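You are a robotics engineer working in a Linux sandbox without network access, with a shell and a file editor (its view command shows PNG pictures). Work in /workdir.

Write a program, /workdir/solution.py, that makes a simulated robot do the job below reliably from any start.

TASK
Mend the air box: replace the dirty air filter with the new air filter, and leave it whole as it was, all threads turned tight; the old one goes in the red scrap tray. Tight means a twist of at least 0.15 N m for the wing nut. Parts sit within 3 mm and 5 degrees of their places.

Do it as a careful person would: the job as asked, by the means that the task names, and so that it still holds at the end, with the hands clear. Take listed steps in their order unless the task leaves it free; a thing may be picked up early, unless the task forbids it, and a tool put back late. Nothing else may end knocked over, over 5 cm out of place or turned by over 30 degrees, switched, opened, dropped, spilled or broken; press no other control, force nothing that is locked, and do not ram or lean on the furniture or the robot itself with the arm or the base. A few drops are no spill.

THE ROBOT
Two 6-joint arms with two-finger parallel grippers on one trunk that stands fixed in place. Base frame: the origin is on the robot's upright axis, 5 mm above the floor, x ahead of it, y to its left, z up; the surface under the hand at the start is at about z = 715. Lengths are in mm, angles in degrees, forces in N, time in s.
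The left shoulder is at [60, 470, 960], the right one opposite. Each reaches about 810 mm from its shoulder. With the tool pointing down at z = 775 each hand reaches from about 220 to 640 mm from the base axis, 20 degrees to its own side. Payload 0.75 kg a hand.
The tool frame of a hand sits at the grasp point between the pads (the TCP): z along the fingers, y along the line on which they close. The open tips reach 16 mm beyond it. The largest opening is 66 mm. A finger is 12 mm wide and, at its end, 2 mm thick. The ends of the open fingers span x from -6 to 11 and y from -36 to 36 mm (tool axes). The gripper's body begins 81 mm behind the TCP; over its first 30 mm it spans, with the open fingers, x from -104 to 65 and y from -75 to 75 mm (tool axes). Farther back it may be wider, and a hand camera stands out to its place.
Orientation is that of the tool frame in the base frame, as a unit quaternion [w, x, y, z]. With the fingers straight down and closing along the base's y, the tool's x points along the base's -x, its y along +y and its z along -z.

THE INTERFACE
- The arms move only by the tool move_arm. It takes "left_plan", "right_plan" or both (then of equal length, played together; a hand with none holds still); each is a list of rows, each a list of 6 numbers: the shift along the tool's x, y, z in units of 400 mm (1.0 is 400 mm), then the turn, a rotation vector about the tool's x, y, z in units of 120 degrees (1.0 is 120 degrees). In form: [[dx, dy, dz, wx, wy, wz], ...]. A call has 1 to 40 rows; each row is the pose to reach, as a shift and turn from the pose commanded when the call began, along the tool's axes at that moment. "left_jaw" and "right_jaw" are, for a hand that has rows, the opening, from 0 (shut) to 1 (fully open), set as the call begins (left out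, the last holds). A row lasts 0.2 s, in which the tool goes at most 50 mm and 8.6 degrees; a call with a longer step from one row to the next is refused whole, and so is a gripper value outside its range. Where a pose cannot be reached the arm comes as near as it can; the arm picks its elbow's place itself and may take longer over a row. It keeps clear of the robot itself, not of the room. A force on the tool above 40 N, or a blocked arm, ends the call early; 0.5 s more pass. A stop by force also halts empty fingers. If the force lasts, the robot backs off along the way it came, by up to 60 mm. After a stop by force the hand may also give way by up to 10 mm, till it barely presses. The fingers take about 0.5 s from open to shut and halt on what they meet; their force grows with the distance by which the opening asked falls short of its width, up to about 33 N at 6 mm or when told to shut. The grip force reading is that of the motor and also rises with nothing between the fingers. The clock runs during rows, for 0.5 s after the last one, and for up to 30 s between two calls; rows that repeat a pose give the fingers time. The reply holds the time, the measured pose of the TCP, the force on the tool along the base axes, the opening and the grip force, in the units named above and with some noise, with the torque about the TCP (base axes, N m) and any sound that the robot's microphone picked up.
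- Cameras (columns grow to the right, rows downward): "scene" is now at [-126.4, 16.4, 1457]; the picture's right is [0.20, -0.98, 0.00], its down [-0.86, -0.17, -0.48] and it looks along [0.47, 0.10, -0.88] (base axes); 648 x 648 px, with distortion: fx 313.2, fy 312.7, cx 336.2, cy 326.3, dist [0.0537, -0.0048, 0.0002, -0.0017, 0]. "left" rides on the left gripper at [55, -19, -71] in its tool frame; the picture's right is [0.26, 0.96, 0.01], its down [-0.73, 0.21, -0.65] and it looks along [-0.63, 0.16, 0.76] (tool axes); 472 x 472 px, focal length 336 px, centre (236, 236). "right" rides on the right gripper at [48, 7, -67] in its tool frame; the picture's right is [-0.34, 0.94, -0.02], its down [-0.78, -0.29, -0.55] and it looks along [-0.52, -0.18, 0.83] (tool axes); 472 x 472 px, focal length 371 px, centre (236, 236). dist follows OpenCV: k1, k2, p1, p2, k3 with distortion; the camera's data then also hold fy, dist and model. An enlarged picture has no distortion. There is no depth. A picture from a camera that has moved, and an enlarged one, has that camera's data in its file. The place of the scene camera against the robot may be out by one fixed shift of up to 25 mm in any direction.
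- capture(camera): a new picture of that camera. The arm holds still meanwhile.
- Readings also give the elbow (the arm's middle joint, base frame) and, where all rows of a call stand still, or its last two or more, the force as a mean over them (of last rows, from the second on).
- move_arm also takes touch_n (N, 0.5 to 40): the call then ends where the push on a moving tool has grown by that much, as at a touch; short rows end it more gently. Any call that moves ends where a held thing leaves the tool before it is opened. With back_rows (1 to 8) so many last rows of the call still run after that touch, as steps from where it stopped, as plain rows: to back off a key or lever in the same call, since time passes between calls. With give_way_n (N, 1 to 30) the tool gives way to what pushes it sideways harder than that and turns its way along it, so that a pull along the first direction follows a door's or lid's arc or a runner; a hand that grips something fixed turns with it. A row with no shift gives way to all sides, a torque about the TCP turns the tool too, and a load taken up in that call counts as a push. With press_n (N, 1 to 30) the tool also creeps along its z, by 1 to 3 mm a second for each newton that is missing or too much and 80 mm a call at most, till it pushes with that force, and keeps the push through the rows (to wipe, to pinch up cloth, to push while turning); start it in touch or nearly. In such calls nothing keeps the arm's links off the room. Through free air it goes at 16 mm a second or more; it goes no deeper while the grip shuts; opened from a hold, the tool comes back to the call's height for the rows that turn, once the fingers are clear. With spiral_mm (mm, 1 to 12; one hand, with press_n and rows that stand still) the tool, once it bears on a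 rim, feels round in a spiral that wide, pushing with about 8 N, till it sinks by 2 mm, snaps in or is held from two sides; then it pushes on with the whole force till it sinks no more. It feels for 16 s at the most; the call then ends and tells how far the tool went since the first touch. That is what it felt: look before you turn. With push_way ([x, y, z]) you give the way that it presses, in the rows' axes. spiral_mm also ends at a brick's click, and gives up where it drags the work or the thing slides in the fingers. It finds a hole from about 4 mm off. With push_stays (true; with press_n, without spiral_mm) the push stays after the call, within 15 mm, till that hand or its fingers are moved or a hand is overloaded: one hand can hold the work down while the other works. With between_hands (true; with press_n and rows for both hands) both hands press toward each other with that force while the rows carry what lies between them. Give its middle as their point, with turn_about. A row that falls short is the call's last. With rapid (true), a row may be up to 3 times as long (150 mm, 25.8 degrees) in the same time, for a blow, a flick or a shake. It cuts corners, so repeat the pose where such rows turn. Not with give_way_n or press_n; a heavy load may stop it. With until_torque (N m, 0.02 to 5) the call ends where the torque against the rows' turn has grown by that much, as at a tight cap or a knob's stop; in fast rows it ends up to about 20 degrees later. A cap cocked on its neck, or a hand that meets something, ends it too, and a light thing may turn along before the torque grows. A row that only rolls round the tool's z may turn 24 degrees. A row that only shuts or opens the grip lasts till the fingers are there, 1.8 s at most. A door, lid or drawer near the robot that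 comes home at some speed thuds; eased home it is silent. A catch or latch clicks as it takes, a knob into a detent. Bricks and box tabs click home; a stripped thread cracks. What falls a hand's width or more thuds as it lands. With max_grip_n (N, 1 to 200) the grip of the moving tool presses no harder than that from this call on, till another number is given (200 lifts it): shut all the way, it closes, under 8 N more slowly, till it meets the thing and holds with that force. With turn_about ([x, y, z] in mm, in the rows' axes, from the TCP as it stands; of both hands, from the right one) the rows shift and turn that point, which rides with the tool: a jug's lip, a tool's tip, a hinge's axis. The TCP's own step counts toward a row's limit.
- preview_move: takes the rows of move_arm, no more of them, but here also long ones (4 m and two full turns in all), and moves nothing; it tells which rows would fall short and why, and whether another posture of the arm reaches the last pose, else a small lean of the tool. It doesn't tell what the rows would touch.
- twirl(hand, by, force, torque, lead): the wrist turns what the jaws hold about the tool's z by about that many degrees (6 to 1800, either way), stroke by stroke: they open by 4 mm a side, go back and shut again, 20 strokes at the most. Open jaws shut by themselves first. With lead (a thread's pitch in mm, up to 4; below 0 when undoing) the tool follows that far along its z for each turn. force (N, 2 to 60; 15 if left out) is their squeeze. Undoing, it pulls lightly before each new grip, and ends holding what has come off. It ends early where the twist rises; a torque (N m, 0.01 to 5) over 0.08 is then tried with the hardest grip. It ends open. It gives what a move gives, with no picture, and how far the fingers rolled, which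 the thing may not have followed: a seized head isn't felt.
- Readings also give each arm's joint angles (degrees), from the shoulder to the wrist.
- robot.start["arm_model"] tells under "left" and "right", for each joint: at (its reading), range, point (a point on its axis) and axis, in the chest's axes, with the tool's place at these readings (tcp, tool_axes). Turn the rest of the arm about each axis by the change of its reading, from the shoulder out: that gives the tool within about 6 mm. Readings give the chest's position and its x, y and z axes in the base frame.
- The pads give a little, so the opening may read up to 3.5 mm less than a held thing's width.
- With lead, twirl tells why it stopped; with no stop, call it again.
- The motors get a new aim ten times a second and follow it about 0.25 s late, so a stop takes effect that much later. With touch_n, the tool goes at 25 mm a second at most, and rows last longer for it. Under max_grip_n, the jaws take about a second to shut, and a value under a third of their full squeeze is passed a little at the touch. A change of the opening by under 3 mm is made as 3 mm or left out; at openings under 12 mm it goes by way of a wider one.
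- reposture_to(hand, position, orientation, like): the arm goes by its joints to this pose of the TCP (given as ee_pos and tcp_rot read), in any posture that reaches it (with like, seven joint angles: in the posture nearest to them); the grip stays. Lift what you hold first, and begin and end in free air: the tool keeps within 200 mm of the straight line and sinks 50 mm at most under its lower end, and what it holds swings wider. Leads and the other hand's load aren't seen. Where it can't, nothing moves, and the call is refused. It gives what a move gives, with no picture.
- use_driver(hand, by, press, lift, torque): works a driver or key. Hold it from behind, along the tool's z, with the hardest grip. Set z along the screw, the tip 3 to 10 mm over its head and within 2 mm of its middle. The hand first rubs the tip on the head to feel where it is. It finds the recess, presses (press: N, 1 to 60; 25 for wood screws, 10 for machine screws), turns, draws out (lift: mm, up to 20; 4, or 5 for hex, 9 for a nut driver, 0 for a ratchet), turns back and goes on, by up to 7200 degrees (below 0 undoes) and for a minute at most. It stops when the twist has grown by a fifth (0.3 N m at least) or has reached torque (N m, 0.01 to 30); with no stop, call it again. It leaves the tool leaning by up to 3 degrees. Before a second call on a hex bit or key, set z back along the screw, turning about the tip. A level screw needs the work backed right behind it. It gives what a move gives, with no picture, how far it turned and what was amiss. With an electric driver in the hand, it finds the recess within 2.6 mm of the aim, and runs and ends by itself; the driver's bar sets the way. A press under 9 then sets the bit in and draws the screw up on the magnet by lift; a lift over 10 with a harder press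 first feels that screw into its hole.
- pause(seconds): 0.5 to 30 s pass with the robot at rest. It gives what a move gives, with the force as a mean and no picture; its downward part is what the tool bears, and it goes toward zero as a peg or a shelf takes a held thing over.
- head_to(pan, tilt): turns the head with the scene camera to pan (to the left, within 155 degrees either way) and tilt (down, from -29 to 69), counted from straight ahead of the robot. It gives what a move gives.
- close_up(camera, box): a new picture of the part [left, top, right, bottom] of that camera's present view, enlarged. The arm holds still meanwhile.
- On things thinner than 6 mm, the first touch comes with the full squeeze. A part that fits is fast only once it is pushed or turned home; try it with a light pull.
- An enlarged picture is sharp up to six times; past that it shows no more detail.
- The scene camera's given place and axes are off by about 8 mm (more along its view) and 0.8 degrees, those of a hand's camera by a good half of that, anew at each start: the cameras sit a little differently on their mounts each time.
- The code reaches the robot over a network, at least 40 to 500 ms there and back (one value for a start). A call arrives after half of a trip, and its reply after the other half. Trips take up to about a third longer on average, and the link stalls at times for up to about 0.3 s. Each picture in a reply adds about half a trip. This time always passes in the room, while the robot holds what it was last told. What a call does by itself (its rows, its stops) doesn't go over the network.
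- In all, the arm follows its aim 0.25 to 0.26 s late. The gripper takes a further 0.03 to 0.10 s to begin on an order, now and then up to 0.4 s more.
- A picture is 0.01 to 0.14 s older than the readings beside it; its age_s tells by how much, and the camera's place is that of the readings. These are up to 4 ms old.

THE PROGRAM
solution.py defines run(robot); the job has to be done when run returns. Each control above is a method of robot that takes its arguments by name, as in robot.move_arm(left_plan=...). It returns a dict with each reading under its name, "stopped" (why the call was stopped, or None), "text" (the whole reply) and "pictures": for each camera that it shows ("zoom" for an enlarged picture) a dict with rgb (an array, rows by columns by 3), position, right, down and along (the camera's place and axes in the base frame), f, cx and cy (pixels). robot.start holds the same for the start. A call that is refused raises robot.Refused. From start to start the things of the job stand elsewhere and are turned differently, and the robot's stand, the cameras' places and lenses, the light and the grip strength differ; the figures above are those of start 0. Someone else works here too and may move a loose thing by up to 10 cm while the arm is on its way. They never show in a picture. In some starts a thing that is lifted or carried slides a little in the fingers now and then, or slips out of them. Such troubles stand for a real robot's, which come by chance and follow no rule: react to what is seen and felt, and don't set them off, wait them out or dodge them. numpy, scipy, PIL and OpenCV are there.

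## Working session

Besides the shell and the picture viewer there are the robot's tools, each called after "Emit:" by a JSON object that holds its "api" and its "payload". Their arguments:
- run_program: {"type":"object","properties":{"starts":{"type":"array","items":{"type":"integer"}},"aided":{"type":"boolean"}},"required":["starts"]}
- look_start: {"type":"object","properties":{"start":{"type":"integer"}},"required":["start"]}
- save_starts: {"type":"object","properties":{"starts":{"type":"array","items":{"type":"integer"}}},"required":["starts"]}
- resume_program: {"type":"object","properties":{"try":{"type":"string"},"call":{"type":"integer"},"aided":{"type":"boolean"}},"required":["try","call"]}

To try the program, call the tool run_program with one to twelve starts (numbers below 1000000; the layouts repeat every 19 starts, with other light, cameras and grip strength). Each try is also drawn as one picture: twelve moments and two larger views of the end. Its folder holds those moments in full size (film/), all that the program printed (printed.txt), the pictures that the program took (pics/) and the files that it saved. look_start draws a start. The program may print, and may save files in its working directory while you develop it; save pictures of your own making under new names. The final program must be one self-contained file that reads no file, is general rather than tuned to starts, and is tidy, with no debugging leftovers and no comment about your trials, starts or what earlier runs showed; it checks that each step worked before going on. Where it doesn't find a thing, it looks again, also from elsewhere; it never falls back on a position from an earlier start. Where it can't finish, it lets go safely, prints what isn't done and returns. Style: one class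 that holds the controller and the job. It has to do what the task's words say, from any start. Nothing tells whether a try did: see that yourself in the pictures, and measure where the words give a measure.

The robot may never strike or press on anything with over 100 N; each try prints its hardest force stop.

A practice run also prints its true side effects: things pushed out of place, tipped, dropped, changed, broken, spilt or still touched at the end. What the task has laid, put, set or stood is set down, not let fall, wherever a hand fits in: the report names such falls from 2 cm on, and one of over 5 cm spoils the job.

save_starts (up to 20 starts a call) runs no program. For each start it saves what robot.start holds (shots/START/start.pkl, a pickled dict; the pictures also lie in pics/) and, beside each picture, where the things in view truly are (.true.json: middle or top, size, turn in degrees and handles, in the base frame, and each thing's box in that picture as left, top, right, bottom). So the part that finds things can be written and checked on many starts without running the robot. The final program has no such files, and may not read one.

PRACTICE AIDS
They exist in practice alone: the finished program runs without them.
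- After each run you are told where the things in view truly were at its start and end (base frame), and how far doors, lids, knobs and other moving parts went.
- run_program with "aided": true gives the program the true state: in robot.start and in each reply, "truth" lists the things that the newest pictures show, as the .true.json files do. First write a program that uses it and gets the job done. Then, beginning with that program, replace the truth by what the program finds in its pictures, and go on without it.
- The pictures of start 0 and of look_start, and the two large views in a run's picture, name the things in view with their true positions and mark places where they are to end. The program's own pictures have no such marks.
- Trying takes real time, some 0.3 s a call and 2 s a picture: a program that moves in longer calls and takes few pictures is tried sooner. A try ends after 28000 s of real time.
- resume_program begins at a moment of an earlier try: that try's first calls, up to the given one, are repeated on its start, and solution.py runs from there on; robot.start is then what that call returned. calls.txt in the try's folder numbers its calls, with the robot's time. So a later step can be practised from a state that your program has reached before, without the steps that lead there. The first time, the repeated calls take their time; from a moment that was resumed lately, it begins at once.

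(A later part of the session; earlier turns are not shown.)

Emit:
{"api": "run_program", "payload": {"starts": [142,143,144,145,146,147,148,149,150,151,152,153]}}

```text
start 142: the program ran to its end; ended at 1460 s after 1009 calls; force stops 0; side effects: none; picture: runs/040_start142/film.png
truly, at the start (base frame, mm): black air box middle [382.0, 104.0, 771.0], turned -101.0 degrees; new air filter middle [574.0, -206.0, 753.0], turned -7.0 degrees; grey air box cover middle [382.0, 104.0, 798.0], turned -101.0 degrees; wing nut middle [394.0, 167.0, 814.0], turned -101.0 degrees; wing nut middle [370.0, 41.0, 814.0], turned -101.0 degrees; scrap top [382.0, 321.0, 729.0], turned -103.0 degrees; red scrap tray middle [382.0, 321.0, 743.0], turned -103.0 degrees; air box leaflet middle [608.0, 507.0, 858.0], turned -89.0 degrees; T-handle scraper middle [830.0, 253.0, 919.0], turned 177.0 degrees; cream-handled pick middle [832.0, 227.0, 918.0], turned -5.0 degrees; cylinder head middle [847.0, 387.0, 965.0], turned -90.0 degrees
truly, at the end (base frame, mm): black air box middle [379.0, 110.0, 771.0], turned -102.0 degrees; grey air box cover middle [379.0, 111.0, 798.0], turned -102.0 degrees; wing nut middle [392.0, 172.0, 814.0], turned 131.0 degrees; wing nut middle [366.0, 47.0, 814.0], turned 111.0 degrees; dirty air filter middle [388.0, 320.0, 757.0], turned -101.0 degrees; scrap top [382.0, 321.0, 729.0], turned -103.0 degrees; red scrap tray middle [382.0, 321.0, 743.0], turned -103.0 degrees; yellow cloth middle [357.0, -476.0, 742.0], its own corners [[299.0, -416.0, 726.0], [339.0, -506.0, 726.0], [449.0, -557.0, 726.0], [469.0, -446.0, 735.0]], 24% lying open; air box leaflet middle [608.0, 507.0, 858.0], turned -89.0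 degrees
Starting over, as the first wing nut has moved.
Starting over, as the fingers met something at the first wing nut.
The new filter is in, the box is shut and tight, and the dirty filter is in the scrap tray.

start 143: the program ran to its end; ended at 1606 s after 981 calls; force stops 0; side effects: none; picture: runs/040_start143/film.png
truly, at the start (base frame, mm): black air box middle [442.0, 124.0, 765.0], turned -52.0 degrees; new air filter middle [489.0, -132.0, 748.0], turned 36.0 degrees; grey air box cover middle [442.0, 124.0, 793.0], turned -52.0 degrees; wing nut middle [403.0, 175.0, 808.0], turned -52.0 degrees; wing nut middle [482.0, 73.0, 808.0], turned -52.0 degrees; scrap top [304.0, 337.0, 724.0], turned -86.0 degrees; red scrap tray middle [304.0, 337.0, 737.0], turned -86.0 degrees; air box leaflet middle [532.0, 495.0, 852.0], turned -85.0 degrees; T-handle scraper middle [765.0, 321.0, 914.0], turned -176.0 degrees; cream-handled pick middle [771.0, 295.0, 913.0], turned 1.0 degrees; cylinder head middle [767.0, 456.0, 959.0], turned -83.0 degrees; valve spring middle [620.0, -76.0, 739.0], turned -27.0 degrees; small rag middle [768.0, 17.0, 897.0], its own corners [[703.0, 40.0, 890.0], [734.0, -31.0, 876.0], [831.0, -6.0, 909.0], [803.0, 70.0, 901.0]], 79% lying open; narrow oily rag middle [774.0, 118.0, 901.0], its own corners [[700.0, 98.0, 887.0], [779.0, 41.0, 895.0], [843.0, 133.0, 921.0], [762.0, 190.0, 915.0]], 76% lying open
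truly, at the end (base frame, mm): black air box middle [430.0, 134.0, 765.0], turned -53.0 degrees; grey air box cover middle [430.0, 134.0, 793.0], turned -53.0 degrees; wing nut middle [391.0, 185.0, 808.0], turned 132.0 degrees; wing nut middle [468.0, 83.0, 808.0], turned 113.0 degrees; dirty air filter middle [308.0, 326.0, 752.0], turned -86.0 degrees; scrap top [304.0, 337.0, 724.0], turned -86.0 degrees; red scrap tray middle [304.0, 337.0, 737.0], turned -86.0 degrees; air box leaflet middle [532.0, 495.0, 852.0], turned -85.0 degrees; yellow cloth middle [382.0, -458.0, 737.0], its own corners [[317.0, -405.0, 720.0], [366.0, -490.0, 720.0], [482.0, -528.0, 720.0], [489.0, -415.0, 729.0]], 24% lying open
The new filter is in, the box is shut and tight, and the dirty filter is in the scrap tray.

start 144: the program ran to its end; ended at 1719 s after 1116 calls; force stops 0; side effects: none; picture: runs/040_start144/film.png
truly, at the start (base frame, mm): black air box middle [432.0, -178.0, 764.0], turned -102.0 degrees; new air filter middle [372.0, -407.0, 747.0], turned 97.0 degrees; grey air box cover middle [432.0, -178.0, 792.0], turned -102.0 degrees; wing nut middle [445.0, -116.0, 807.0], turned -102.0 degrees; wing nut middle [418.0, -241.0, 807.0], turned -102.0 degrees; scrap top [442.0, 89.0, 723.0], turned -100.0 degrees; red scrap tray middle [442.0, 89.0, 736.0], turned -100.0 degrees; valve spring middle [541.0, -393.0, 738.0], turned -151.0 degrees; air box leaflet middle [661.0, 209.0, 852.0], turned -100.0 degrees; yellow cloth middle [259.0, -678.0, 736.0], its own corners [[211.0, -609.0, 719.0], [235.0, -704.0, 719.0], [336.0, -772.0, 719.0], [374.0, -666.0, 728.0]], 24% lying open
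truly, at the end (base frame, mm): black air box middle [429.0, -179.0, 764.0], turned -101.0 degrees; new air filter middle [430.0, -179.0, 761.0], turned 79.0 degrees; grey air box cover middle [430.0, -179.0, 792.0], turned -101.0 degrees; wing nut middle [441.0, -117.0, 807.0], turned -153.0 degrees; wing nut middle [416.0, -242.0, 807.0], turned -5.0 degrees; dirty air filter middle [446.0, 92.0, 751.0], turned -101.0 degrees; scrap top [442.0, 89.0, 723.0], turned -100.0 degrees; valve spring middle [541.0, -393.0, 738.0], turned -151.0 degrees; yellow cloth middle [259.0, -678.0, 736.0], its own corners [[211.0, -609.0, 719.0], [235.0, -704.0, 719.0], [336.0, -772.0, 719.0], [374.0, -666.0, 728.0]], 24% lying open
Starting over, as the cover has moved.
The new filter is in, the box is shut and tight, and the dirty filter is in the scrap tray.

start 145: the program ran to its end; ended at 434 s after 273 calls; force stops 0; side effects: none; picture: runs/040_start145/film.png
truly, at the start (base frame, mm): black air box middle [472.0, -32.0, 757.0], turned -36.0 degrees; new air filter middle [598.0, -306.0, 740.0], turned -180.0 degrees; grey air box cover middle [472.0, -32.0, 785.0], turned -36.0 degrees; wing nut middle [420.0, 5.0, 800.0], turned -36.0 degrees; wing nut middle [524.0, -70.0, 800.0], turned -36.0 degrees; scrap top [364.0, 243.0, 716.0], turned -66.0 degrees; red scrap tray middle [364.0, 243.0, 729.0], turned -66.0 degrees; valve spring middle [684.0, -133.0, 731.0], turned -37.0 degrees; air box leaflet middle [590.0, 386.0, 845.0], turned -82.0 degrees
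truly, at the end (base frame, mm): black air box middle [438.0, -49.0, 757.0], turned -38.0 degrees; new air filter middle [598.0, -306.0, 740.0], turned -180.0 degrees; grey air box cover middle [438.0, -49.0, 785.0], turned -38.0 degrees; wing nut middle [388.0, -9.0, 800.0], turned -38.0 degrees; wing nut middle [489.0, -88.0, 800.0], turned -38.0 degrees; scrap top [364.0, 243.0, 716.0], turned -66.0 degrees; red scrap tray middle [364.0, 243.0, 729.0], turned -66.0 degrees; air box leaflet middle [590.0, 386.0, 845.0], turned -82.0 degrees; yellow cloth middle [437.0, -574.0, 729.0], its own corners [[373.0, -519.0, 713.0], [421.0, -605.0, 713.0], [536.0, -645.0, 713.0], [545.0, -532.0, 722.0]], 24% lying open
Stopped, as it failed too often. Not done: bring the box within reach; take off the first wing nut; take off the second wing nut; take off the cover; put the dirty filter in the scrap tray; fit the new filter; fit the cover; tighten the first wing nut; tighten the second wing nut; leave the box where it stood.

start 146: the program ran to its end; ended at 1655 s after 1049 calls; force stops 0; side effects: none; picture: runs/040_start146/film.png
truly, at the start (base frame, mm): black air box middle [454.0, 52.0, 774.0], turned -42.0 degrees; new air filter middle [595.0, -163.0, 757.0], turned 98.0 degrees; grey air box cover middle [454.0, 52.0, 802.0], turned -42.0 degrees; wing nut middle [406.0, 95.0, 817.0], turned -42.0 degrees; wing nut middle [501.0, 9.0, 817.0], turned -42.0 degrees; scrap top [332.0, 340.0, 733.0], turned -73.0 degrees; red scrap tray middle [332.0, 340.0, 746.0], turned -73.0 degrees; air box leaflet middle [537.0, 494.0, 861.0], turned -76.0 degrees
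truly, at the end (base frame, mm): black air box middle [454.0, 56.0, 774.0], turned -39.0 degrees; grey air box cover middle [455.0, 55.0, 802.0], turned -39.0 degrees; wing nut middle [404.0, 96.0, 817.0], turned 33.0 degrees; wing nut middle [503.0, 15.0, 818.0], turned 104.0 degrees; dirty air filter middle [335.0, 348.0, 761.0], turned -72.0 degrees; scrap top [332.0, 340.0, 733.0], turned -73.0 degrees; red scrap tray middle [332.0, 340.0, 746.0], turned -73.0 degrees; air box leaflet middle [537.0, 494.0, 861.0], turned -76.0 degrees; yellow cloth middle [493.0, -465.0, 746.0], its own corners [[424.0, -418.0, 730.0], [481.0, -498.0, 730.0], [600.0, -524.0, 730.0], [596.0, -411.0, 738.0]], 24% lying open
The new filter is in, the box is shut and tight, and the dirty filter is in the scrap tray.

start 147: the program ran to its end; ended at 1532 s after 925 calls; force stops 0; side effects: none; picture: runs/040_start147/film.png
truly, at the start (base frame, mm): black air box middle [383.0, -7.0, 765.0], turned -93.0 degrees; new air filter middle [486.0, -223.0, 747.0], turned 29.0 degrees; grey air box cover middle [383.0, -7.0, 792.0], turned -93.0 degrees; wing nut middle [387.0, 57.0, 808.0], turned -93.0 degrees; wing nut middle [380.0, -70.0, 808.0], turned -93.0 degrees; scrap top [389.0, 236.0, 723.0], turned -64.0 degrees; red scrap tray middle [389.0, 236.0, 737.0], turned -64.0 degrees; air box leaflet middle [598.0, 398.0, 852.0], turned -85.0 degrees; valve spring middle [660.0, -128.0, 738.0], turned -46.0 degrees
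truly, at the end (base frame, mm): black air box middle [383.0, 21.0, 765.0], turned -88.0 degrees; grey air box cover middle [383.0, 21.0, 793.0], turned -88.0 degrees; wing nut middle [381.0, 85.0, 808.0], turned 127.0 degrees; wing nut middle [386.0, -43.0, 808.0], turned -16.0 degrees; dirty air filter middle [394.0, 231.0, 751.0], turned -64.0 degrees; scrap top [389.0, 236.0, 723.0], turned -64.0 degrees; yellow cloth middle [415.0, -540.0, 736.0], its own corners [[351.0, -485.0, 720.0], [398.0, -571.0, 720.0], [513.0, -612.0, 720.0], [523.0, -500.0, 729.0]], 24% lying open; red scrap tray middle [389.0, 236.0, 737.0], turned -64.0 degrees; air box leaflet middle [598.0, 398.0, 852.0], turned -85.0 degrees
Starting over, as the air box has moved.
The new filter is in, the box is shut and tight, and the dirty filter is in the scrap tray.

start 148: the program ran to its end; ended at 1762 s after 1105 calls; force stops 0; side effects: none; picture: runs/040_start148/film.png
truly, at the start (base frame, mm): black air box middle [420.0, -75.0, 758.0], turned -118.0 degrees; new air filter middle [446.0, -277.0, 741.0], turned 39.0 degrees; grey air box cover middle [420.0, -75.0, 786.0], turned -118.0 degrees; wing nut middle [450.0, -18.0, 801.0], turned -118.0 degrees; wing nut middle [390.0, -131.0, 801.0], turned -118.0 degrees; scrap top [291.0, 180.0, 717.0], turned -126.0 degrees; red scrap tray middle [291.0, 180.0, 730.0], turned -126.0 degrees; valve spring middle [635.0, -197.0, 732.0], turned -119.0 degrees; T-handle scraper middle [737.0, 187.0, 907.0], turned 174.0 degrees; small rag middle [753.0, -135.0, 890.0], its own corners [[687.0, -115.0, 883.0], [721.0, -185.0, 869.0], [817.0, -155.0, 902.0], [786.0, -80.0, 894.0]], 79% lying open;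 air box leaflet middle [491.0, 359.0, 846.0], turned -81.0 degrees
truly, at the end (base frame, mm): black air box middle [414.0, -76.0, 758.0], turned -117.0 degrees; new air filter middle [413.0, -76.0, 755.0], turned 63.0 degrees; grey air box cover middle [415.0, -76.0, 786.0], turned -118.0 degrees; wing nut middle [444.0, -20.0, 801.0], turned 97.0 degrees; wing nut middle [385.0, -133.0, 801.0], turned 78.0 degrees; dirty air filter middle [294.0, 177.0, 745.0], turned -126.0 degrees; air box leaflet middle [491.0, 359.0, 846.0], turned -81.0 degrees; yellow cloth middle [388.0, -627.0, 730.0], its own corners [[321.0, -577.0, 713.0], [374.0, -659.0, 713.0], [491.0, -692.0, 713.0], [493.0, -579.0, 722.0]], 24% lying open; red scrap tray middle [291.0, 180.0, 730.0], turned -126.0 degrees
The new filter is in, the box is shut and tight, and the dirty filter is in the scrap tray.

start 149: the program ran to its end; ended at 1595 s after 1105 calls; force stops 0; side effects: none; picture: runs/040_start149/film.png
truly, at the start (base frame, mm): black air box middle [429.0, 88.0, 764.0], turned -79.0 degrees; new air filter middle [618.0, -152.0, 747.0], turned -78.0 degrees; grey air box cover middle [429.0, 88.0, 792.0], turned -79.0 degrees; wing nut middle [417.0, 151.0, 807.0], turned -79.0 degrees; wing nut middle [440.0, 25.0, 807.0], turned -79.0 degrees; scrap top [421.0, 428.0, 723.0], turned -107.0 degrees; red scrap tray middle [421.0, 428.0, 736.0], turned -107.0 degrees; air box leaflet middle [633.0, 490.0, 852.0], turned -88.0 degrees; T-handle scraper middle [856.0, 294.0, 913.0], turned 179.0 degrees
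truly, at the end (base frame, mm): black air box middle [428.0, 94.0, 764.0], turned -79.0 degrees; grey air box cover middle [429.0, 95.0, 792.0], turned -79.0 degrees; wing nut middle [416.0, 157.0, 807.0], turned 122.0 degrees; wing nut middle [440.0, 32.0, 807.0], turned -76.0 degrees; dirty air filter middle [420.0, 430.0, 751.0], turned -107.0 degrees; scrap top [421.0, 428.0, 723.0], turned -107.0 degrees; red scrap tray middle [421.0, 428.0, 736.0], turned -107.0 degrees; yellow cloth middle [404.0, -448.0, 736.0], its own corners [[344.0, -389.0, 720.0], [386.0, -478.0, 720.0], [498.0, -526.0, 720.0], [515.0, -414.0, 728.0]], 24% lying open; air box leaflet middle [633.0, 490.0, 852.0], turned -88.0 degrees
The new filter is in, the box is shut and tight, and the dirty filter is in the scrap tray.

start 150: the program ran to its end; ended at 553 s after 382 calls; force stops 0; side effects: none; picture: runs/040_start150/film.png
truly, at the start (base frame, mm): black air box middle [415.0, 191.0, 758.0], turned -93.0 degrees; new air filter middle [462.0, -64.0, 741.0], turned -128.0 degrees; grey air box cover middle [415.0, 191.0, 786.0], turned -93.0 degrees; wing nut middle [419.0, 255.0, 801.0], turned -93.0 degrees; wing nut middle [412.0, 127.0, 801.0], turned -93.0 degrees; scrap top [316.0, 448.0, 717.0], turned -77.0 degrees; valve spring middle [583.0, 30.0, 732.0], turned -32.0 degrees; red scrap tray middle [316.0, 448.0, 730.0], turned -77.0 degrees; air box leaflet middle [530.0, 609.0, 846.0], turned -78.0 degrees; T-handle scraper middle [770.0, 467.0, 907.0], turned -179.0 degrees; cream-handled pick middle [775.0, 441.0, 906.0], turned -2.0 degrees; cylinder head middle [779.0, 602.0, 953.0], turned -86.0 degrees
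truly, at the end (base frame, mm): black air box middle [415.0, 191.0, 758.0], turned -93.0 degrees; new air filter middle [462.0, -64.0, 741.0], turned -128.0 degrees; grey air box cover middle [677.0, 222.0, 747.0], turned -93.0 degrees; wing nut middle [297.0, 284.0, 721.0], turned 119.0 degrees; wing nut middle [312.0, 82.0, 721.0], turned 90.0 degrees; dirty air filter middle [414.0, 191.0, 755.0], turned -94.0 degrees; scrap top [316.0, 448.0, 717.0], turned -77.0 degrees; red scrap tray middle [316.0, 448.0, 730.0], turned -77.0 degrees; air box leaflet middle [530.0, 609.0, 846.0], turned -78.0 degrees; yellow cloth middle [465.0, -365.0, 730.0], its own corners [[396.0, -318.0, 714.0], [453.0, -398.0, 714.0], [572.0, -425.0, 714.0], [568.0, -312.0, 723.0]], 24% lying open
Starting over, as the cover slipped out of the fingers.
Stopped, as cannot find the cover. Not done: take off the cover; put the dirty filter in the scrap tray; fit the new filter; fit the cover; tighten the first wing nut; tighten the second wing nut; leave the box where it stood.

start 151: the program ran to its end; ended at 1573 s after 1088 calls; force stops 0; side effects: none; picture: runs/040_start151/film.png
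truly, at the start (base frame, mm): black air box middle [526.0, 115.0, 769.0], turned -42.0 degrees; new air filter middle [401.0, -171.0, 752.0], turned 116.0 degrees; grey air box cover middle [526.0, 115.0, 797.0], turned -42.0 degrees; wing nut middle [478.0, 158.0, 812.0], turned -42.0 degrees; wing nut middle [574.0, 73.0, 812.0], turned -42.0 degrees; scrap top [367.0, 386.0, 728.0], turned -99.0 degrees; red scrap tray middle [367.0, 386.0, 741.0], turned -99.0 degrees; air box leaflet middle [579.0, 515.0, 857.0], turned -87.0 degrees; valve spring middle [544.0, -77.0, 743.0], turned -33.0 degrees; T-handle scraper middle [824.0, 294.0, 918.0], turned -180.0 degrees; cream-handled pick middle [828.0, 268.0, 917.0], turned -2.0 degrees
truly, at the end (base frame, mm): black air box middle [520.0, 113.0, 769.0], turned -46.0 degrees; grey air box cover middle [521.0, 113.0, 797.0], turned -46.0 degrees; wing nut middle [475.0, 159.0, 812.0], turned 153.0 degrees; wing nut middle [565.0, 67.0, 813.0], turned 175.0 degrees; dirty air filter middle [369.0, 383.0, 756.0], turned 81.0 degrees; scrap top [367.0, 386.0, 728.0], turned -99.0 degrees; red scrap tray middle [367.0, 386.0, 741.0], turned -99.0 degrees; yellow cloth middle [331.0, -425.0, 741.0], its own corners [[272.0, -365.0, 725.0], [312.0, -455.0, 725.0], [424.0, -505.0, 725.0], [442.0, -393.0, 734.0]], 24% lying open; air box leaflet middle [579.0, 515.0, 857.0], turned -87.0 degrees
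The new filter is in, the box is shut and tight, and the dirty filter is in the scrap tray.

start 152: the program ran to its end; ended at 2203 s after 1349 calls; force stops 0; side effects: none; picture: runs/040_start152/film.png
truly, at the start (base frame, mm): black air box middle [345.0, -10.0, 763.0], turned -141.0 degrees; new air filter middle [418.0, -227.0, 745.0], turned -90.0 degrees; grey air box cover middle [345.0, -10.0, 790.0], turned -141.0 degrees; wing nut middle [395.0, 31.0, 805.0], turned -141.0 degrees; wing nut middle [295.0, -50.0, 805.0], turned -141.0 degrees; scrap top [348.0, 317.0, 721.0], turned -90.0 degrees; valve spring middle [544.0, -195.0, 736.0], turned -125.0 degrees; red scrap tray middle [348.0, 317.0, 734.0], turned -90.0 degrees; small rag middle [750.0, -111.0, 895.0], its own corners [[689.0, -80.0, 887.0], [710.0, -154.0, 874.0], [810.0, -141.0, 906.0], [792.0, -62.0, 898.0]], 79% lying open; air box leaflet middle [562.0, 450.0, 850.0], turned -88.0 degrees; T-handle scraper middle [823.0, 211.0, 911.0], turned -171.0 degrees; narrow oily rag middle [769.0, -11.0, 898.0], its own corners [[693.0, -22.0, 884.0], [764.0, -88.0, 893.0], [839.0, -4.0, 918.0], [766.0, 62.0, 913.0]], 76% lying open
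truly, at the end (base frame, mm): black air box middle [343.0, -9.0, 763.0], turned -139.0 degrees; grey air box cover middle [343.0, -8.0, 790.0], turned -139.0 degrees; wing nut middle [391.0, 33.0, 805.0], turned 123.0 degrees; wing nut middle [294.0, -50.0, 805.0], turned 11.0 degrees; dirty air filter middle [355.0, 320.0, 749.0], turned -89.0 degrees; scrap top [348.0, 317.0, 721.0], turned -90.0 degrees; yellow cloth middle [309.0, -535.0, 734.0], its own corners [[251.0, -475.0, 718.0], [290.0, -565.0, 718.0], [400.0, -616.0, 718.0], [420.0, -505.0, 727.0]], 24% lying open; red scrap tray middle [348.0, 317.0, 734.0], turned -90.0 degrees; air box leaflet middle [562.0, 450.0, 850.0], turned -88.0 degrees
Starting over, as the second wing nut sits askew in the fingers.
The new filter is in, the box is shut and tight, and the dirty filter is in the scrap tray.

start 153: the program ran to its end; ended at 1518 s after 959 calls; force stops 0; side effects: none; picture: runs/040_start153/film.png
truly, at the start (base frame, mm): black air box middle [361.0, 21.0, 771.0], turned -152.0 degrees; new air filter middle [344.0, -201.0, 754.0], turned 112.0 degrees; grey air box cover middle [361.0, 21.0, 799.0], turned -152.0 degrees; wing nut middle [417.0, 51.0, 814.0], turned -152.0 degrees; wing nut middle [305.0, -10.0, 814.0], turned -152.0 degrees; scrap top [340.0, 258.0, 730.0], turned -91.0 degrees; red scrap tray middle [340.0, 258.0, 743.0], turned -91.0 degrees; valve spring middle [579.0, -82.0, 745.0], turned -36.0 degrees; small rag middle [722.0, -88.0, 904.0], its own corners [[662.0, -55.0, 896.0], [680.0, -130.0, 883.0], [781.0, -121.0, 915.0], [765.0, -41.0, 907.0]], 79% lying open; narrow oily rag middle [745.0, 11.0, 907.0], its own corners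 [[668.0, 3.0, 893.0], [736.0, -66.0, 901.0], [815.0, 15.0, 927.0], [744.0, 84.0, 921.0]], 76% lying open
truly, at the end (base frame, mm): black air box middle [360.0, 22.0, 771.0], turned -149.0 degrees; grey air box cover middle [361.0, 21.0, 799.0], turned -149.0 degrees; wing nut middle [415.0, 55.0, 814.0], turned 24.0 degrees; wing nut middle [305.0, -11.0, 814.0], turned 20.0 degrees; dirty air filter middle [342.0, 252.0, 758.0], turned -91.0 degrees; scrap top [340.0, 258.0, 730.0], turned -91.0 degrees; yellow cloth middle [264.0, -494.0, 743.0], its own corners [[208.0, -431.0, 727.0], [243.0, -522.0, 727.0], [352.0, -579.0, 727.0], [376.0, -468.0, 736.0]], 24% lying open; red scrap tray middle [340.0, 258.0, 743.0], turned -91.0 degrees; air box leaflet middle [574.0, 433.0, 858.0], turned -92.0 degrees; blue tray middle [488.0, -540.0, 740.0], turned -92.0 degrees
The new filter is in, the box is shut and tight, and the dirty filter is in the scrap tray.
```

```bash
cd /workdir && ls && ls tries 2>/dev/null | tail -20; cat mk.sh; cat dev/L.sh; wc -l src/*
```

```text
dev
final_040.py
mk.sh
pics
runs
shots
solution.py
src
src_018
src_027
src_029
src_032
src_034
src_036
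src_037
src_039
start0
#!/bin/bash
cd /workdir; cat src/a_vision.py src/b_job.py src/c_debug.py "$@" > solution.py; python3 -c "import ast;ast.parse(open('/workdir/solution.py').read())"
L () 
{ 
    awk -F'[][]' -v a=$2 -v b=$3 '($2>=a && $2<=b) || (/TRUTH/ && p>=a && p<=b){print} {if($2+0>0 && !/TRUTH/)p=$2}' runs/$1/log.txt | cut -c1-${4:-150}
}
  464 src/a_vision.py
 1220 src/b_job.py
  109 src/c_debug.py
 1793 total
```

```bash
cd /workdir && cat src/a_vision.py
```

```text
"""Replace the air filter of an air box with two soft arms.

Things are known by their shape: a model is a list of convex parts whose outlines are matched to
edges in the pictures. Poses are 4x4 matrices in the base frame, in mm; angles are in degrees.
"""
import itertools
from contextlib import suppress
from types import SimpleNamespace

import cv2
import numpy as np
from numpy.linalg import inv, norm
from scipy.linalg import block_diag
from scipy.spatial.transform import Rotation


# ---------------------------------------------------------------- geometry

def shift(x=0.0, y=0.0, z=0.0):
    pose = np.eye(4)
    pose[:3, 3] = x, y, z
    return pose


def turn(x=0.0, y=0.0, z=0.0):
    """The turn by a rotation vector."""
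    pose = np.eye(4)
    pose[:3, :3] = cv2.Rodrigues(np.radians([x, y, z]))[0]
    return pose


def frame(position, axes):
    pose = shift(*position)
    pose[:3, :3] = Rotation.from_matrix(np.asarray(axes)[:3, :3]).as_matrix()
    return pose


def apply(pose, points):
    return np.asarray(points, float) @ pose[:3, :3].T + pose[:3, 3]


def turn_of(pose):
    return Rotation.from_matrix(pose[:3, :3]).as_rotvec(degrees=True)


def yaw_of(pose):
    return np.degrees(np.arctan2(pose[1, 0], pose[0, 0]))


def tilt_of(pose):
    return np.degrees(np.arccos(np.clip(pose[2, 2], -1, 1)))


def level(pose):
    return shift(*pose[:3, 3]) @ turn(z=yaw_of(pose))


def nudged(pose, change, pivot=None):
    """The pose shifted by change[:3] and turned by change[3:] about a pivot, all in base axes."""
    pivot = pose[:3, 3] if pivot is None else pivot
    return shift(*(pivot + change[:3])) @ turn(*change[3:]) @ shift(*-pivot) @ pose


def blend(first, second, part):
    return nudged(first, part * np.r_[second[:3, 3] - first[:3, 3], turn_of(second @ inv(first))])


def apart(first, second):
    """The level distance between two poses."""
    return norm(first[:2, 3] - second[:2, 3])


def differ(first, second, distance, angle=20):
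    return apart(first, second) > distance or norm(turn_of(first @ inv(second))) > angle


def slide_between(first, second):
    """The level shift and the turn about the upright from one pose to another."""
    return np.r_[(second - first)[:2, 3], 0, 0, 0, yaw_of(second @ inv(first))]


def wrap(angle, period=360):
    return (angle + period / 2) % period - period / 2


# ---------------------------------------------------------------- shapes

LIGHT, DARK, BLUE, YELLOW, RED, CONTRAST = range(6)


def prism(half_length, half_width, radius, bottom, top, x=0.0):
    """Corner points of an upright prism over a rounded rectangle."""
    angles = np.radians((np.arange(4)[:, None] * 90 + np.linspace(0.01, 89.99, 7)).ravel())
    rays = np.c_[np.cos(angles), np.sin(angles)]
    ring = np.sign(rays) * [half_length - radius, half_width - radius] + radius * rays + [x, 0]
    return np.array([[*point, z] for z in (bottom, top) for point in ring])


def wing(side):
    profile = ((5.9, 1.0), (11.1, 3.1), (15.4, 10.8), (14.5, 16.9), (9.2, 16.9), (5.3, 8.1))
    return np.array([[side * x, y, z] for x, z in profile for y in (-1.4, 1.4)])


def stud(length):
    """So much of a stud's end, in the frame of its tight nut."""
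    return [(np.vstack([prism(3, 3, 3, 11 - length, 10), prism(2, 2, 2, 11, 11)]), CONTRAST, 8),
            (prism(3.5, 3.5, 3.5, 9 - length, 10.5 - length), None, 8)]


def fingers(opening):
    """Both fingers in the tool frame: their ends have outlines, the rest only hides."""
    def piece(side, *cuts):
        return np.array([[x, side * (opening / 2 + y), z] for z, xs, ys in cuts for x in xs for y in ys])

    tip, neck = (16, (0.3, 10), (0, 1.5)), (-8, (-7.6, 15.3), (1.9, 11.3))
    collar, root = (-7, (-9, 17), (0, 13)), (-60, (-30, 20), (0, 55))
    return [part for side in (1, -1)
            for part in ((piece(side, tip, neck), DARK, 0), (piece(side, collar, root), None, 1))]


def placed(model, pose, cue=True):
    """The model moved to a pose; without cue it only hides what lies behind it."""
    return [(apply(pose, points), look if cue else None, layer) for points, look, layer in model]


def corners(model, pose=np.eye(4)):
    return apply(pose, np.vstack([part[0] for part in model]))


def lowest(model, pose):
    return corners(model, pose)[:, 2].min()


def resting(model, attitude):
    """The model turned to an attitude, with its middle over the origin and its lowest point level with it."""
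    middle = apply(attitude, [0, 0, corners(model)[:, 2].max() / 2])
    return shift(*-middle[:2], -lowest(model, attitude)) @ attitude


# A part is (corner points, how it stands out from what is behind it, layer).
# It hides the outlines of the other parts up to its own layer.
BASE = [(prism(109.8, 59.1, 1, 1.3, 10.3), BLUE, 0), (prism(82.2, 43, 12.3, 10.3, 40), DARK, 1),
        (prism(78.6, 39.4, 9, 40, 40), DARK, 2)]
FILTER = [(prism(45.8, 23.5, 23.5, 0, 5), RED, 3), (prism(43, 21, 21, 5, 50), None, 3),
          (prism(45.8, 23.5, 23.5, 50.2, 55.2), RED, 4)]
COVER = [(prism(82, 43, 12.5, 0, 40), None, 5), (prism(82, 42.8, 12.5, 40, 40), CONTRAST, 6),
         (prism(14.9, 14.9, 14.9, 40, 66), DARK, 10), (prism(11.3, 11.3, 11.3, 66, 66), DARK, 11)]
HOLES = [(prism(4.1, 4.1, 4.1, 40, 40, x), DARK, 7) for x in (-64, 64)]
NUT = [(prism(6.8, 6.8, 6.8, 0.2, 8.4), YELLOW, 9), (wing(1), YELLOW, 9), (wing(-1), YELLOW, 9)]
LUMP = [(prism(7, 7, 7, 1, 11), YELLOW, 0)]  # a nut that lies any way up
TRAY = [(np.vstack([prism(76, 56, 10, 0, 0), prism(79.3, 59.3, 10, 33, 35)]), RED, 0)]
DECK = [(prism(90.5, 600, 1, 835, 835, 90.5), None, 0)]  # the robot's own, in the base frame
PALM = [(points, None, 0) for points in (prism(23, 76, 5, -108, -78), prism(34, 34, 34, -260, -85),
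                                         prism(42, 25, 10, -140, -85, -64), prism(23, 22, 10, -82, -58, 43))]


# ---------------------------------------------------------------- vision

def picture(data, camera, whole=None):
    """A picture with one plane for each way in which a part can stand out; whole is what it enlarges."""
    colours = cv2.split(cv2.GaussianBlur(np.float32(data["rgb"]), (0, 0), 1.0))
    red, green, blue = colours
    total = red + green + blue + 30
    light = np.log(total)
    glare = np.clip(3.3 * cv2.morphologyEx(light, cv2.MORPH_TOPHAT, np.ones((21, 21))) - 0.33, 0, 1)
    glare *= np.clip((np.minimum(red, green) - 140) / 50, 0, 1)
    planes = [light, -light, 3 * (blue - red) / total, 4.6 * (np.minimum(red, green) - blue) / total + 0.6 * glare,
              3 * (red - green) / total]
    axes = np.transpose([data["right"], data["down"], data["along"]])
    pic = SimpleNamespace(camera=camera, colours=colours, planes=planes, clear=np.ones_like(light), focal=data["f"],
                          centre=np.array([data["cx"], data["cy"]]) - 0.5, pose=frame(data["position"], axes),
                          fix=np.eye(4))
    pic.whole = whole or pic
    scale = pic.focal / pic.whole.focal
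    pic.clear = cv2.warpAffine(pic.whole.clear, np.c_[scale * np.eye(2), pic.centre - scale * pic.whole.centre],
                               light.shape[::-1], borderMode=cv2.BORDER_REPLICATE)
    return pic


def moved(pic, change):
    """A copy of the picture with its camera's pose corrected."""
    return SimpleNamespace(**dict(vars(pic), pose=change @ pic.pose, fix=change @ pic.fix, clear=pic.clear.copy()))


def project(pic, points):
    seen = apply(inv(pic.pose), points)
    return seen[..., :2] / np.maximum(seen[..., 2:], 1.0) * pic.focal + pic.centre


def sample(plane, pixels):
    """Values of a plane at pixels of any shape; zero outside of the picture."""
    flat = np.float32(pixels).reshape(-1, 2)
    rows = np.resize(flat, (len(flat) // 1024 + 1, 1024, 2))
    return cv2.remap(plane, rows, None, cv2.INTER_LINEAR).ravel()[:len(flat)].reshape(pixels.shape[:-1])


def silhouette(pic, points):
    pixels = np.int32(np.clip(project(pic, points), -20000, 20000))
    return cv2.fillConvexPoly(np.zeros(pic.clear.shape, np.uint8), cv2.convexHull(pixels), 1) > 0


def hide(pic, model, pose):
    """Leave out of all matching what lies behind this model."""
    for points, _, _ in placed(model, pose):
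        pic.clear[silhouette(pic, points)] = 0


def outline(model, eye, spacing):
    """Points on the visible outlines of a model, the outlines' directions there, and their cues."""
    facing = Rotation.align_vectors([[0, 0, 1]], [-eye / norm(eye)])[0].as_matrix()

    def flatten(points):
        rays = (points - eye) @ facing.T
        return np.float32(rays[:, :2] / np.maximum(rays[:, 2:], 1.0) * norm(eye))

    rings = [points[cv2.convexHull(flatten(points), returnPoints=False).ravel()] for points, _, _ in model]
    flats = [flatten(ring) for ring in rings]
    found = []
    for ring, flat, (_, cue, layer) in zip(rings, flats, model):
        if cue is None:
            continue
        lengths = norm(np.roll(flat, -1, 0) - flat, axis=1)
        ends = np.cumsum(lengths)
        number = int((ends[-1] + 40) / spacing)
        marks = (np.arange(number) + 0.5) / number * ends[-1]
        side = np.searchsorted(ends, marks)
        ways = (np.roll(ring, -1, 0) - ring)[side]
        points = ring[side] + ways * (1 - (ends[side] - marks) / lengths[side])[:, None]
        covers = [other for other, part in zip(flats, model) if other is not flat and part[2] >= layer]
        keep = np.array([all(cv2.pointPolygonTest(other, spot.tolist(), True) < -0.7 for other in covers)
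                         for spot in flatten(points)])
        found.append((points[keep], (ways / norm(ways, axis=1)[:, None])[keep], np.full(keep.sum(), cue)))
    return [np.concatenate(column) for column in zip(*found)]


def traced(pic, model, pose, spacing=3):
    """The outline at a pose: its points, their pixels, the outward normals there and the cues."""
    points, ways, cues = outline(model, apply(inv(pose), pic.pose[:3, 3]), spacing)
    pixels = project(pic, apply(pose, points))
    along = project(pic, apply(pose, points + 0.1 * ways)) - pixels
    normals = along[:, ::-1] * [1, -1] / (norm(along, axis=1)[:, None] + 1e-9)
    return points, pixels, normals, cues


def steps(pic, cues, inside, outside):
    """How much more the inside pixels show each cue than the outside ones; cues go by the first axis."""
    result = np.zeros(inside.shape[:-1], np.float32)
    for cue in np.unique(cues):
        rises = [sample(pic.planes[plane], inside[cues == cue]) - sample(pic.planes[plane], outside[cues == cue])
                 for plane in ((LIGHT, RED) if cue == CONTRAST else (cue,))]
        result[cues == cue] = norm(rises, axis=0) if cue == CONTRAST else rises[0]
    return result


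def in_view(pic, model, pose):
    """The part of the traced outline that nothing hides."""
    points, pixels, normals, cues = traced(pic, model, pose)
    seen = sample(pic.clear, pixels - 4 * normals) * sample(pic.clear, pixels + 4 * normals) > 0.99
    return points[seen], pixels[seen], normals[seen], cues[seen]


def nearest_edges(pic, model, pose, reach):
    """For each outline point in view: the best edge within reach, with its normal and weight."""
    points, pixels, normals, cues = in_view(pic, model, pose)
    if not len(points):
        return points, pixels, normals, cues
    offsets = np.arange(-reach - 1, reach + 2)
    across = normals[:, None, None]
    spots = pixels[:, None, None] + across * offsets[:, None, None] + across[..., ::-1] * [[-1, 1], [0, 0], [1, -1]]
    slope = norm([(sample(plane, spots - across) - sample(plane, spots + across)).mean(2) for plane in pic.colours],
                 axis=0)
    inside, outside = spots[:, 1:-1] - 3 * across, spots[:, 1:-1] + 3 * across
    middle = slope[:, 1:-1]
    strength = np.tanh(steps(pic, cues, inside, outside).mean(2) / 0.2) * np.clip((middle - 2) / 6, 0, 1)
    strength *= (middle >= slope[:, :-2]) & (middle > slope[:, 2:])
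    strength *= (sample(pic.clear, inside) * sample(pic.clear, outside)).min(2) > 0.99
    best = (strength * middle ** 0.2 * np.exp(-0.5 * (offsets[1:-1] / reach) ** 2)).argmax(1)
    rows = np.arange(len(best))
    before, peak, after = (slope[rows, best + k] for k in range(3))
    offset = offsets[best + 1] + np.clip(0.5 * (before - after) / np.minimum(before - 2 * peak + after, -1e-6), -1, 1)
    return points, pixels + normals * offset[:, None], normals, np.clip(2.5 * strength[rows, best] - 0.25, 0, 1)


def fit(pics, model, guess, doubt, reaches=(8, 5, 3, 3)):
    """Refine a pose in one or more pictures; doubt is the guess's error in x, y, z and about them.

    Returns the pose and the share of the outline in view that lies on an edge.
    """
    change, prior = np.zeros(6), np.diag(np.array(doubt, float) ** -2)
    for reach in reaches:
        found = [nearest_edges(pic, model, nudged(guess, change), reach) for pic in pics]
        weights = np.concatenate([each[3] for each in found])
        if len(weights) < 6:
            return guess, 0.0

        def misses(trial):
            pose = nudged(guess, trial)
            return np.concatenate([((project(pic, apply(pose, points)) - edges) * normals).sum(1)
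                                   for pic, (points, edges, normals, _) in zip(pics, found)])

        for round_ in range(4):
            miss = misses(change)
            slopes = np.array([misses(change + 1e-3 * unit) - miss for unit in np.eye(6)]) / 1e-3
            spread = max(reach / (2 + round_), 1.0)
            trust = weights / (1 + (miss / spread) ** 2) ** 2 / spread ** 2
            change -= np.linalg.solve(slopes * trust @ slopes.T + prior, slopes @ (trust * miss) + prior @ change)
    expected = max(len(weights) + 2, sum(len(traced(pic, model, guess)[0]) for pic in pics) / 4)
    return nudged(guess, change), ((abs(misses(change)) < 1.8) * weights).sum() / expected


def merits(pic, model, guess, shifts, step):
    """For each shift of a guess: how much of its outline shows its cues, and how much of it counts."""
    points, _, normals, cues = traced(pic, model, guess, 4 + 1.5 * step)
    points = apply(guess, points)
    pixels = project(pic, points[:, None] + shifts)
    gap = np.maximum(0.8 * step * pic.focal / norm(points - pic.pose[:3, 3], axis=1), 1.5)
    inside, outside = (pixels + sign * (normals * gap[:, None])[:, None] for sign in (-1, 1))
    seen = sample(pic.clear, inside) * sample(pic.clear, outside) > 0.99
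    merit = np.tanh(steps(pic, cues, inside, outside) / 0.4) * np.where(cues == CONTRAST, 0.5, 1)[:, None]
    return (merit * seen).sum(0), seen.sum(0) + 0.2 * len(points) + 1


def search(pics, model, guesses, span, step, keep=4):
    """The most likely few poses among the guesses shifted level by up to span."""
    line = np.arange(-(span // step), span // step + 1) * step
    shifts = np.array([[x, y, 0.0] for x in line for y in line])
    ranked = []
    for guess in guesses:
        scores = np.divide(*np.sum([merits(pic, model, guess, shifts, step) for pic in pics], axis=0))
        ranked += [(scores[k], shift(*shifts[k]) @ guess) for k in np.argsort(-scores)[:12 * keep]]
    chosen = []
    for _, pose in sorted(ranked, key=lambda entry: -entry[0]):
        if all(norm((pose - other)[:3, 3]) > 2.5 * step or norm(turn_of(pose @ inv(other))) > 25 for other in chosen):
            chosen.append(pose)
            if len(chosen) == keep:
                break
    return chosen


def match(pics, model, guesses, span, step, doubt, keep=4):
    """The best fitting pose near the guesses, and its quality.

    The first guess wins unless it is clearly beaten by a pose that shows about as much of the model.
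    """
    scale = pics[0].focal / norm(guesses[0][:3, 3] - pics[0].pose[:3, 3])
    reaches = [reach for reach in (20, 12) if reach < 3 * step * scale] + [8, 5, 3, 3]
    fits = [fit(pics, model, guesses[0], doubt)]
    fits += [fit(pics, model, start, doubt, reaches) for start in search(pics, model, guesses, span, step, keep)]
    shown = np.array([1 + sum(len(in_view(pic, model, pose)[0]) for pic in pics) for pose, _ in fits])
    scores = [quality for _, quality in fits] * np.clip(1.15 * shown / shown[0], 0.7, 1)
    scores[0] += 0.06
    return fits[scores.argmax()]


def turned(pose, most, step):
    """The pose itself and its turns about the upright, by up to most either way."""
    return [nudged(pose, np.r_[0, 0, 0, 0, 0, yaw]) for yaw in sorted(np.arange(-most, most + 1, step), key=abs)]


# ---------------------------------------------------------------- arm kinematics

DOWN = turn(y=180)
JOINTS = [0, 1, 3, 4, 5, 6]  # the third of the seven readings is no joint
TOOL_LENGTH = 199.7          # from the wrist to the TCP
EASY_REACH = 590             # from the shoulder to the wrist
LEANING_REACH = 712          # from the shoulder to the TCP of a leaning tool
ROLL_LIMIT = 170
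STOP_LAG = np.array([0, -1.2, -0.2, 0, 0, 0])  # the aim that a stopped arm keeps against its weight


def forward(arm, angles):
    """The tool's pose at these joint angles, and its Jacobian."""
    chain, axes, pivots = arm.chest, [], []
    for joint, angle in zip(JOINTS, angles):
        axis, pivot = np.array(arm.model["axis"][joint]), np.array(arm.model["point"][joint])
        axes.append(chain[:3, :3] @ axis)
        pivots.append(apply(chain, pivot))
        chain = chain @ shift(*pivot) @ turn(*(axis / norm(axis) * (angle - arm.model["at"][joint]))) @ shift(*-pivot)
    pose = chain @ arm.tip
    return pose, np.radians(np.c_[np.cross(axes, pose[:3, 3] - pivots), TOOL_LENGTH * np.array(axes)].T)


def backward(arm, pose, angles):
    """The joint angles for a pose, next to the given ones."""
    for _ in range(30):
        reached, jacobian = forward(arm, angles)
        miss = np.r_[(pose - reached)[:3, 3], TOOL_LENGTH * np.radians(turn_of(pose @ inv(reached)))]
        if norm(miss) < 0.01:
            break
        change = np.linalg.solve(jacobian.T @ jacobian + 1e-3 * np.eye(6), jacobian.T @ miss)
        angles = angles + change * min(1, 10 / abs(change).max())
    return angles


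def lag(arm, angles, ways):
    """Where weight and friction leave each joint against its aim, after moving down (-1) or up (1)."""
    upper, fore = np.sin(np.radians([angles[1] + 11.3, angles[1] + angles[2]])) - [0, 1]
    falling = arm.bias[0] + [-0.13, -1.59 - 1.67 * upper - 0.72 * fore, -0.8, -0.15, -0.24, -0.17]
    rising = arm.bias[1] + [0.13, 0.07 - 0.41 * upper - 0.12 * fore, 0.03, 0.16, 0.28, 0.13]
    return (falling + rising + ways * (rising - falling)) / 2


def lean_of(pose):
    """The smallest turn that takes the upright to the pose's z."""
    axis = np.cross([0, 0, 1], pose[:3, 2])
    return axis / (norm(axis) + 1e-12) * tilt_of(pose)


def stance(arm, pose):
    """A tool pose as the wrist's place from the shoulder, its bearing, the lean and the roll against the bearing."""
    wrist = apply(pose, [0, 0, -TOOL_LENGTH]) - arm.shoulder
    bearing, lean = np.degrees(np.arctan2(wrist[1], wrist[0])), lean_of(pose @ DOWN)
    return wrist, bearing, lean, wrap(yaw_of(turn(*-lean) @ pose @ DOWN) - bearing)


def stretch(arm, pose):
    """How far the wrist is from the shoulder with the tool upright over a nut at this pose."""
    return norm(pose[:3, 3] + [0, 0, 40] + TOOL_LENGTH * arm.skew[2, :3] - arm.shoulder)


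def full_reach(wrists):
    """How far from the shoulder the wrist gets in these directions; downward, the shoulder's range limits it."""
    dips = np.degrees(np.arctan2(-wrists[..., 2], norm(wrists[..., :2], axis=-1)))
    return 606 * np.cos(np.radians(np.maximum(8.7, 12 + dips)))


def within_reach(arm, pose, pivot=None):
    """The pose, leaned toward the shoulder about a pivot as far as the arm needs."""
    for _ in range(180):
        wrist = stance(arm, pose)[0]
        if norm(wrist) <= full_reach(wrist):
            return pose
        pose = nudged(pose, np.r_[0, 0, 0, wrist[1], -wrist[0], 0] * 0.25 / norm(wrist[:2]), pivot)
    raise InterruptedError(f"the {arm.name} arm cannot reach that far")


def path(arm, start, goal, pace):
    """Poses on which the wrist goes straight and rolls the way that avoids its limit."""
    (wrist, bearing, lean, roll), (wrist_end, bearing_end, lean_end, roll_end) = stance(arm, start), stance(arm, goal)
    swing = wrap(bearing_end - bearing) + np.clip(roll_end, -ROLL_LIMIT - 3, ROLL_LIMIT + 3) - roll
    count = int(max(norm((goal - start)[:3, 3]) / pace, abs(swing) / 7, norm(lean_end - lean) / 3)) + 1
    return [shift(*(arm.shoulder + wrist + part * (wrist_end - wrist))) @ turn(*(lean + part * (lean_end - lean)))
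            @ turn(z=bearing + roll + part * swing) @ DOWN @ shift(z=TOOL_LENGTH)
            for part in np.arange(1, count + 1) / count]


# ---------------------------------------------------------------- the table from above

CELL = 5
GRID = np.dstack(np.meshgrid(np.arange(0, 850, CELL), np.arange(-750, 750, CELL)))


def cells(points):
    return (np.asarray(points)[..., :2] - GRID[0, 0]) / CELL


def footprint(points):
    patch = np.zeros(GRID.shape[:2], np.uint8)
    return cv2.fillConvexPoly(patch, cv2.convexHull(np.int32(cells(points).round())), 1) > 0


def grown(chart, margin):
    size = 2 * round(margin / CELL) + 1
    return cv2.dilate(np.float32(chart), cv2.getStructuringElement(cv2.MORPH_ELLIPSE, (size, size)))
```

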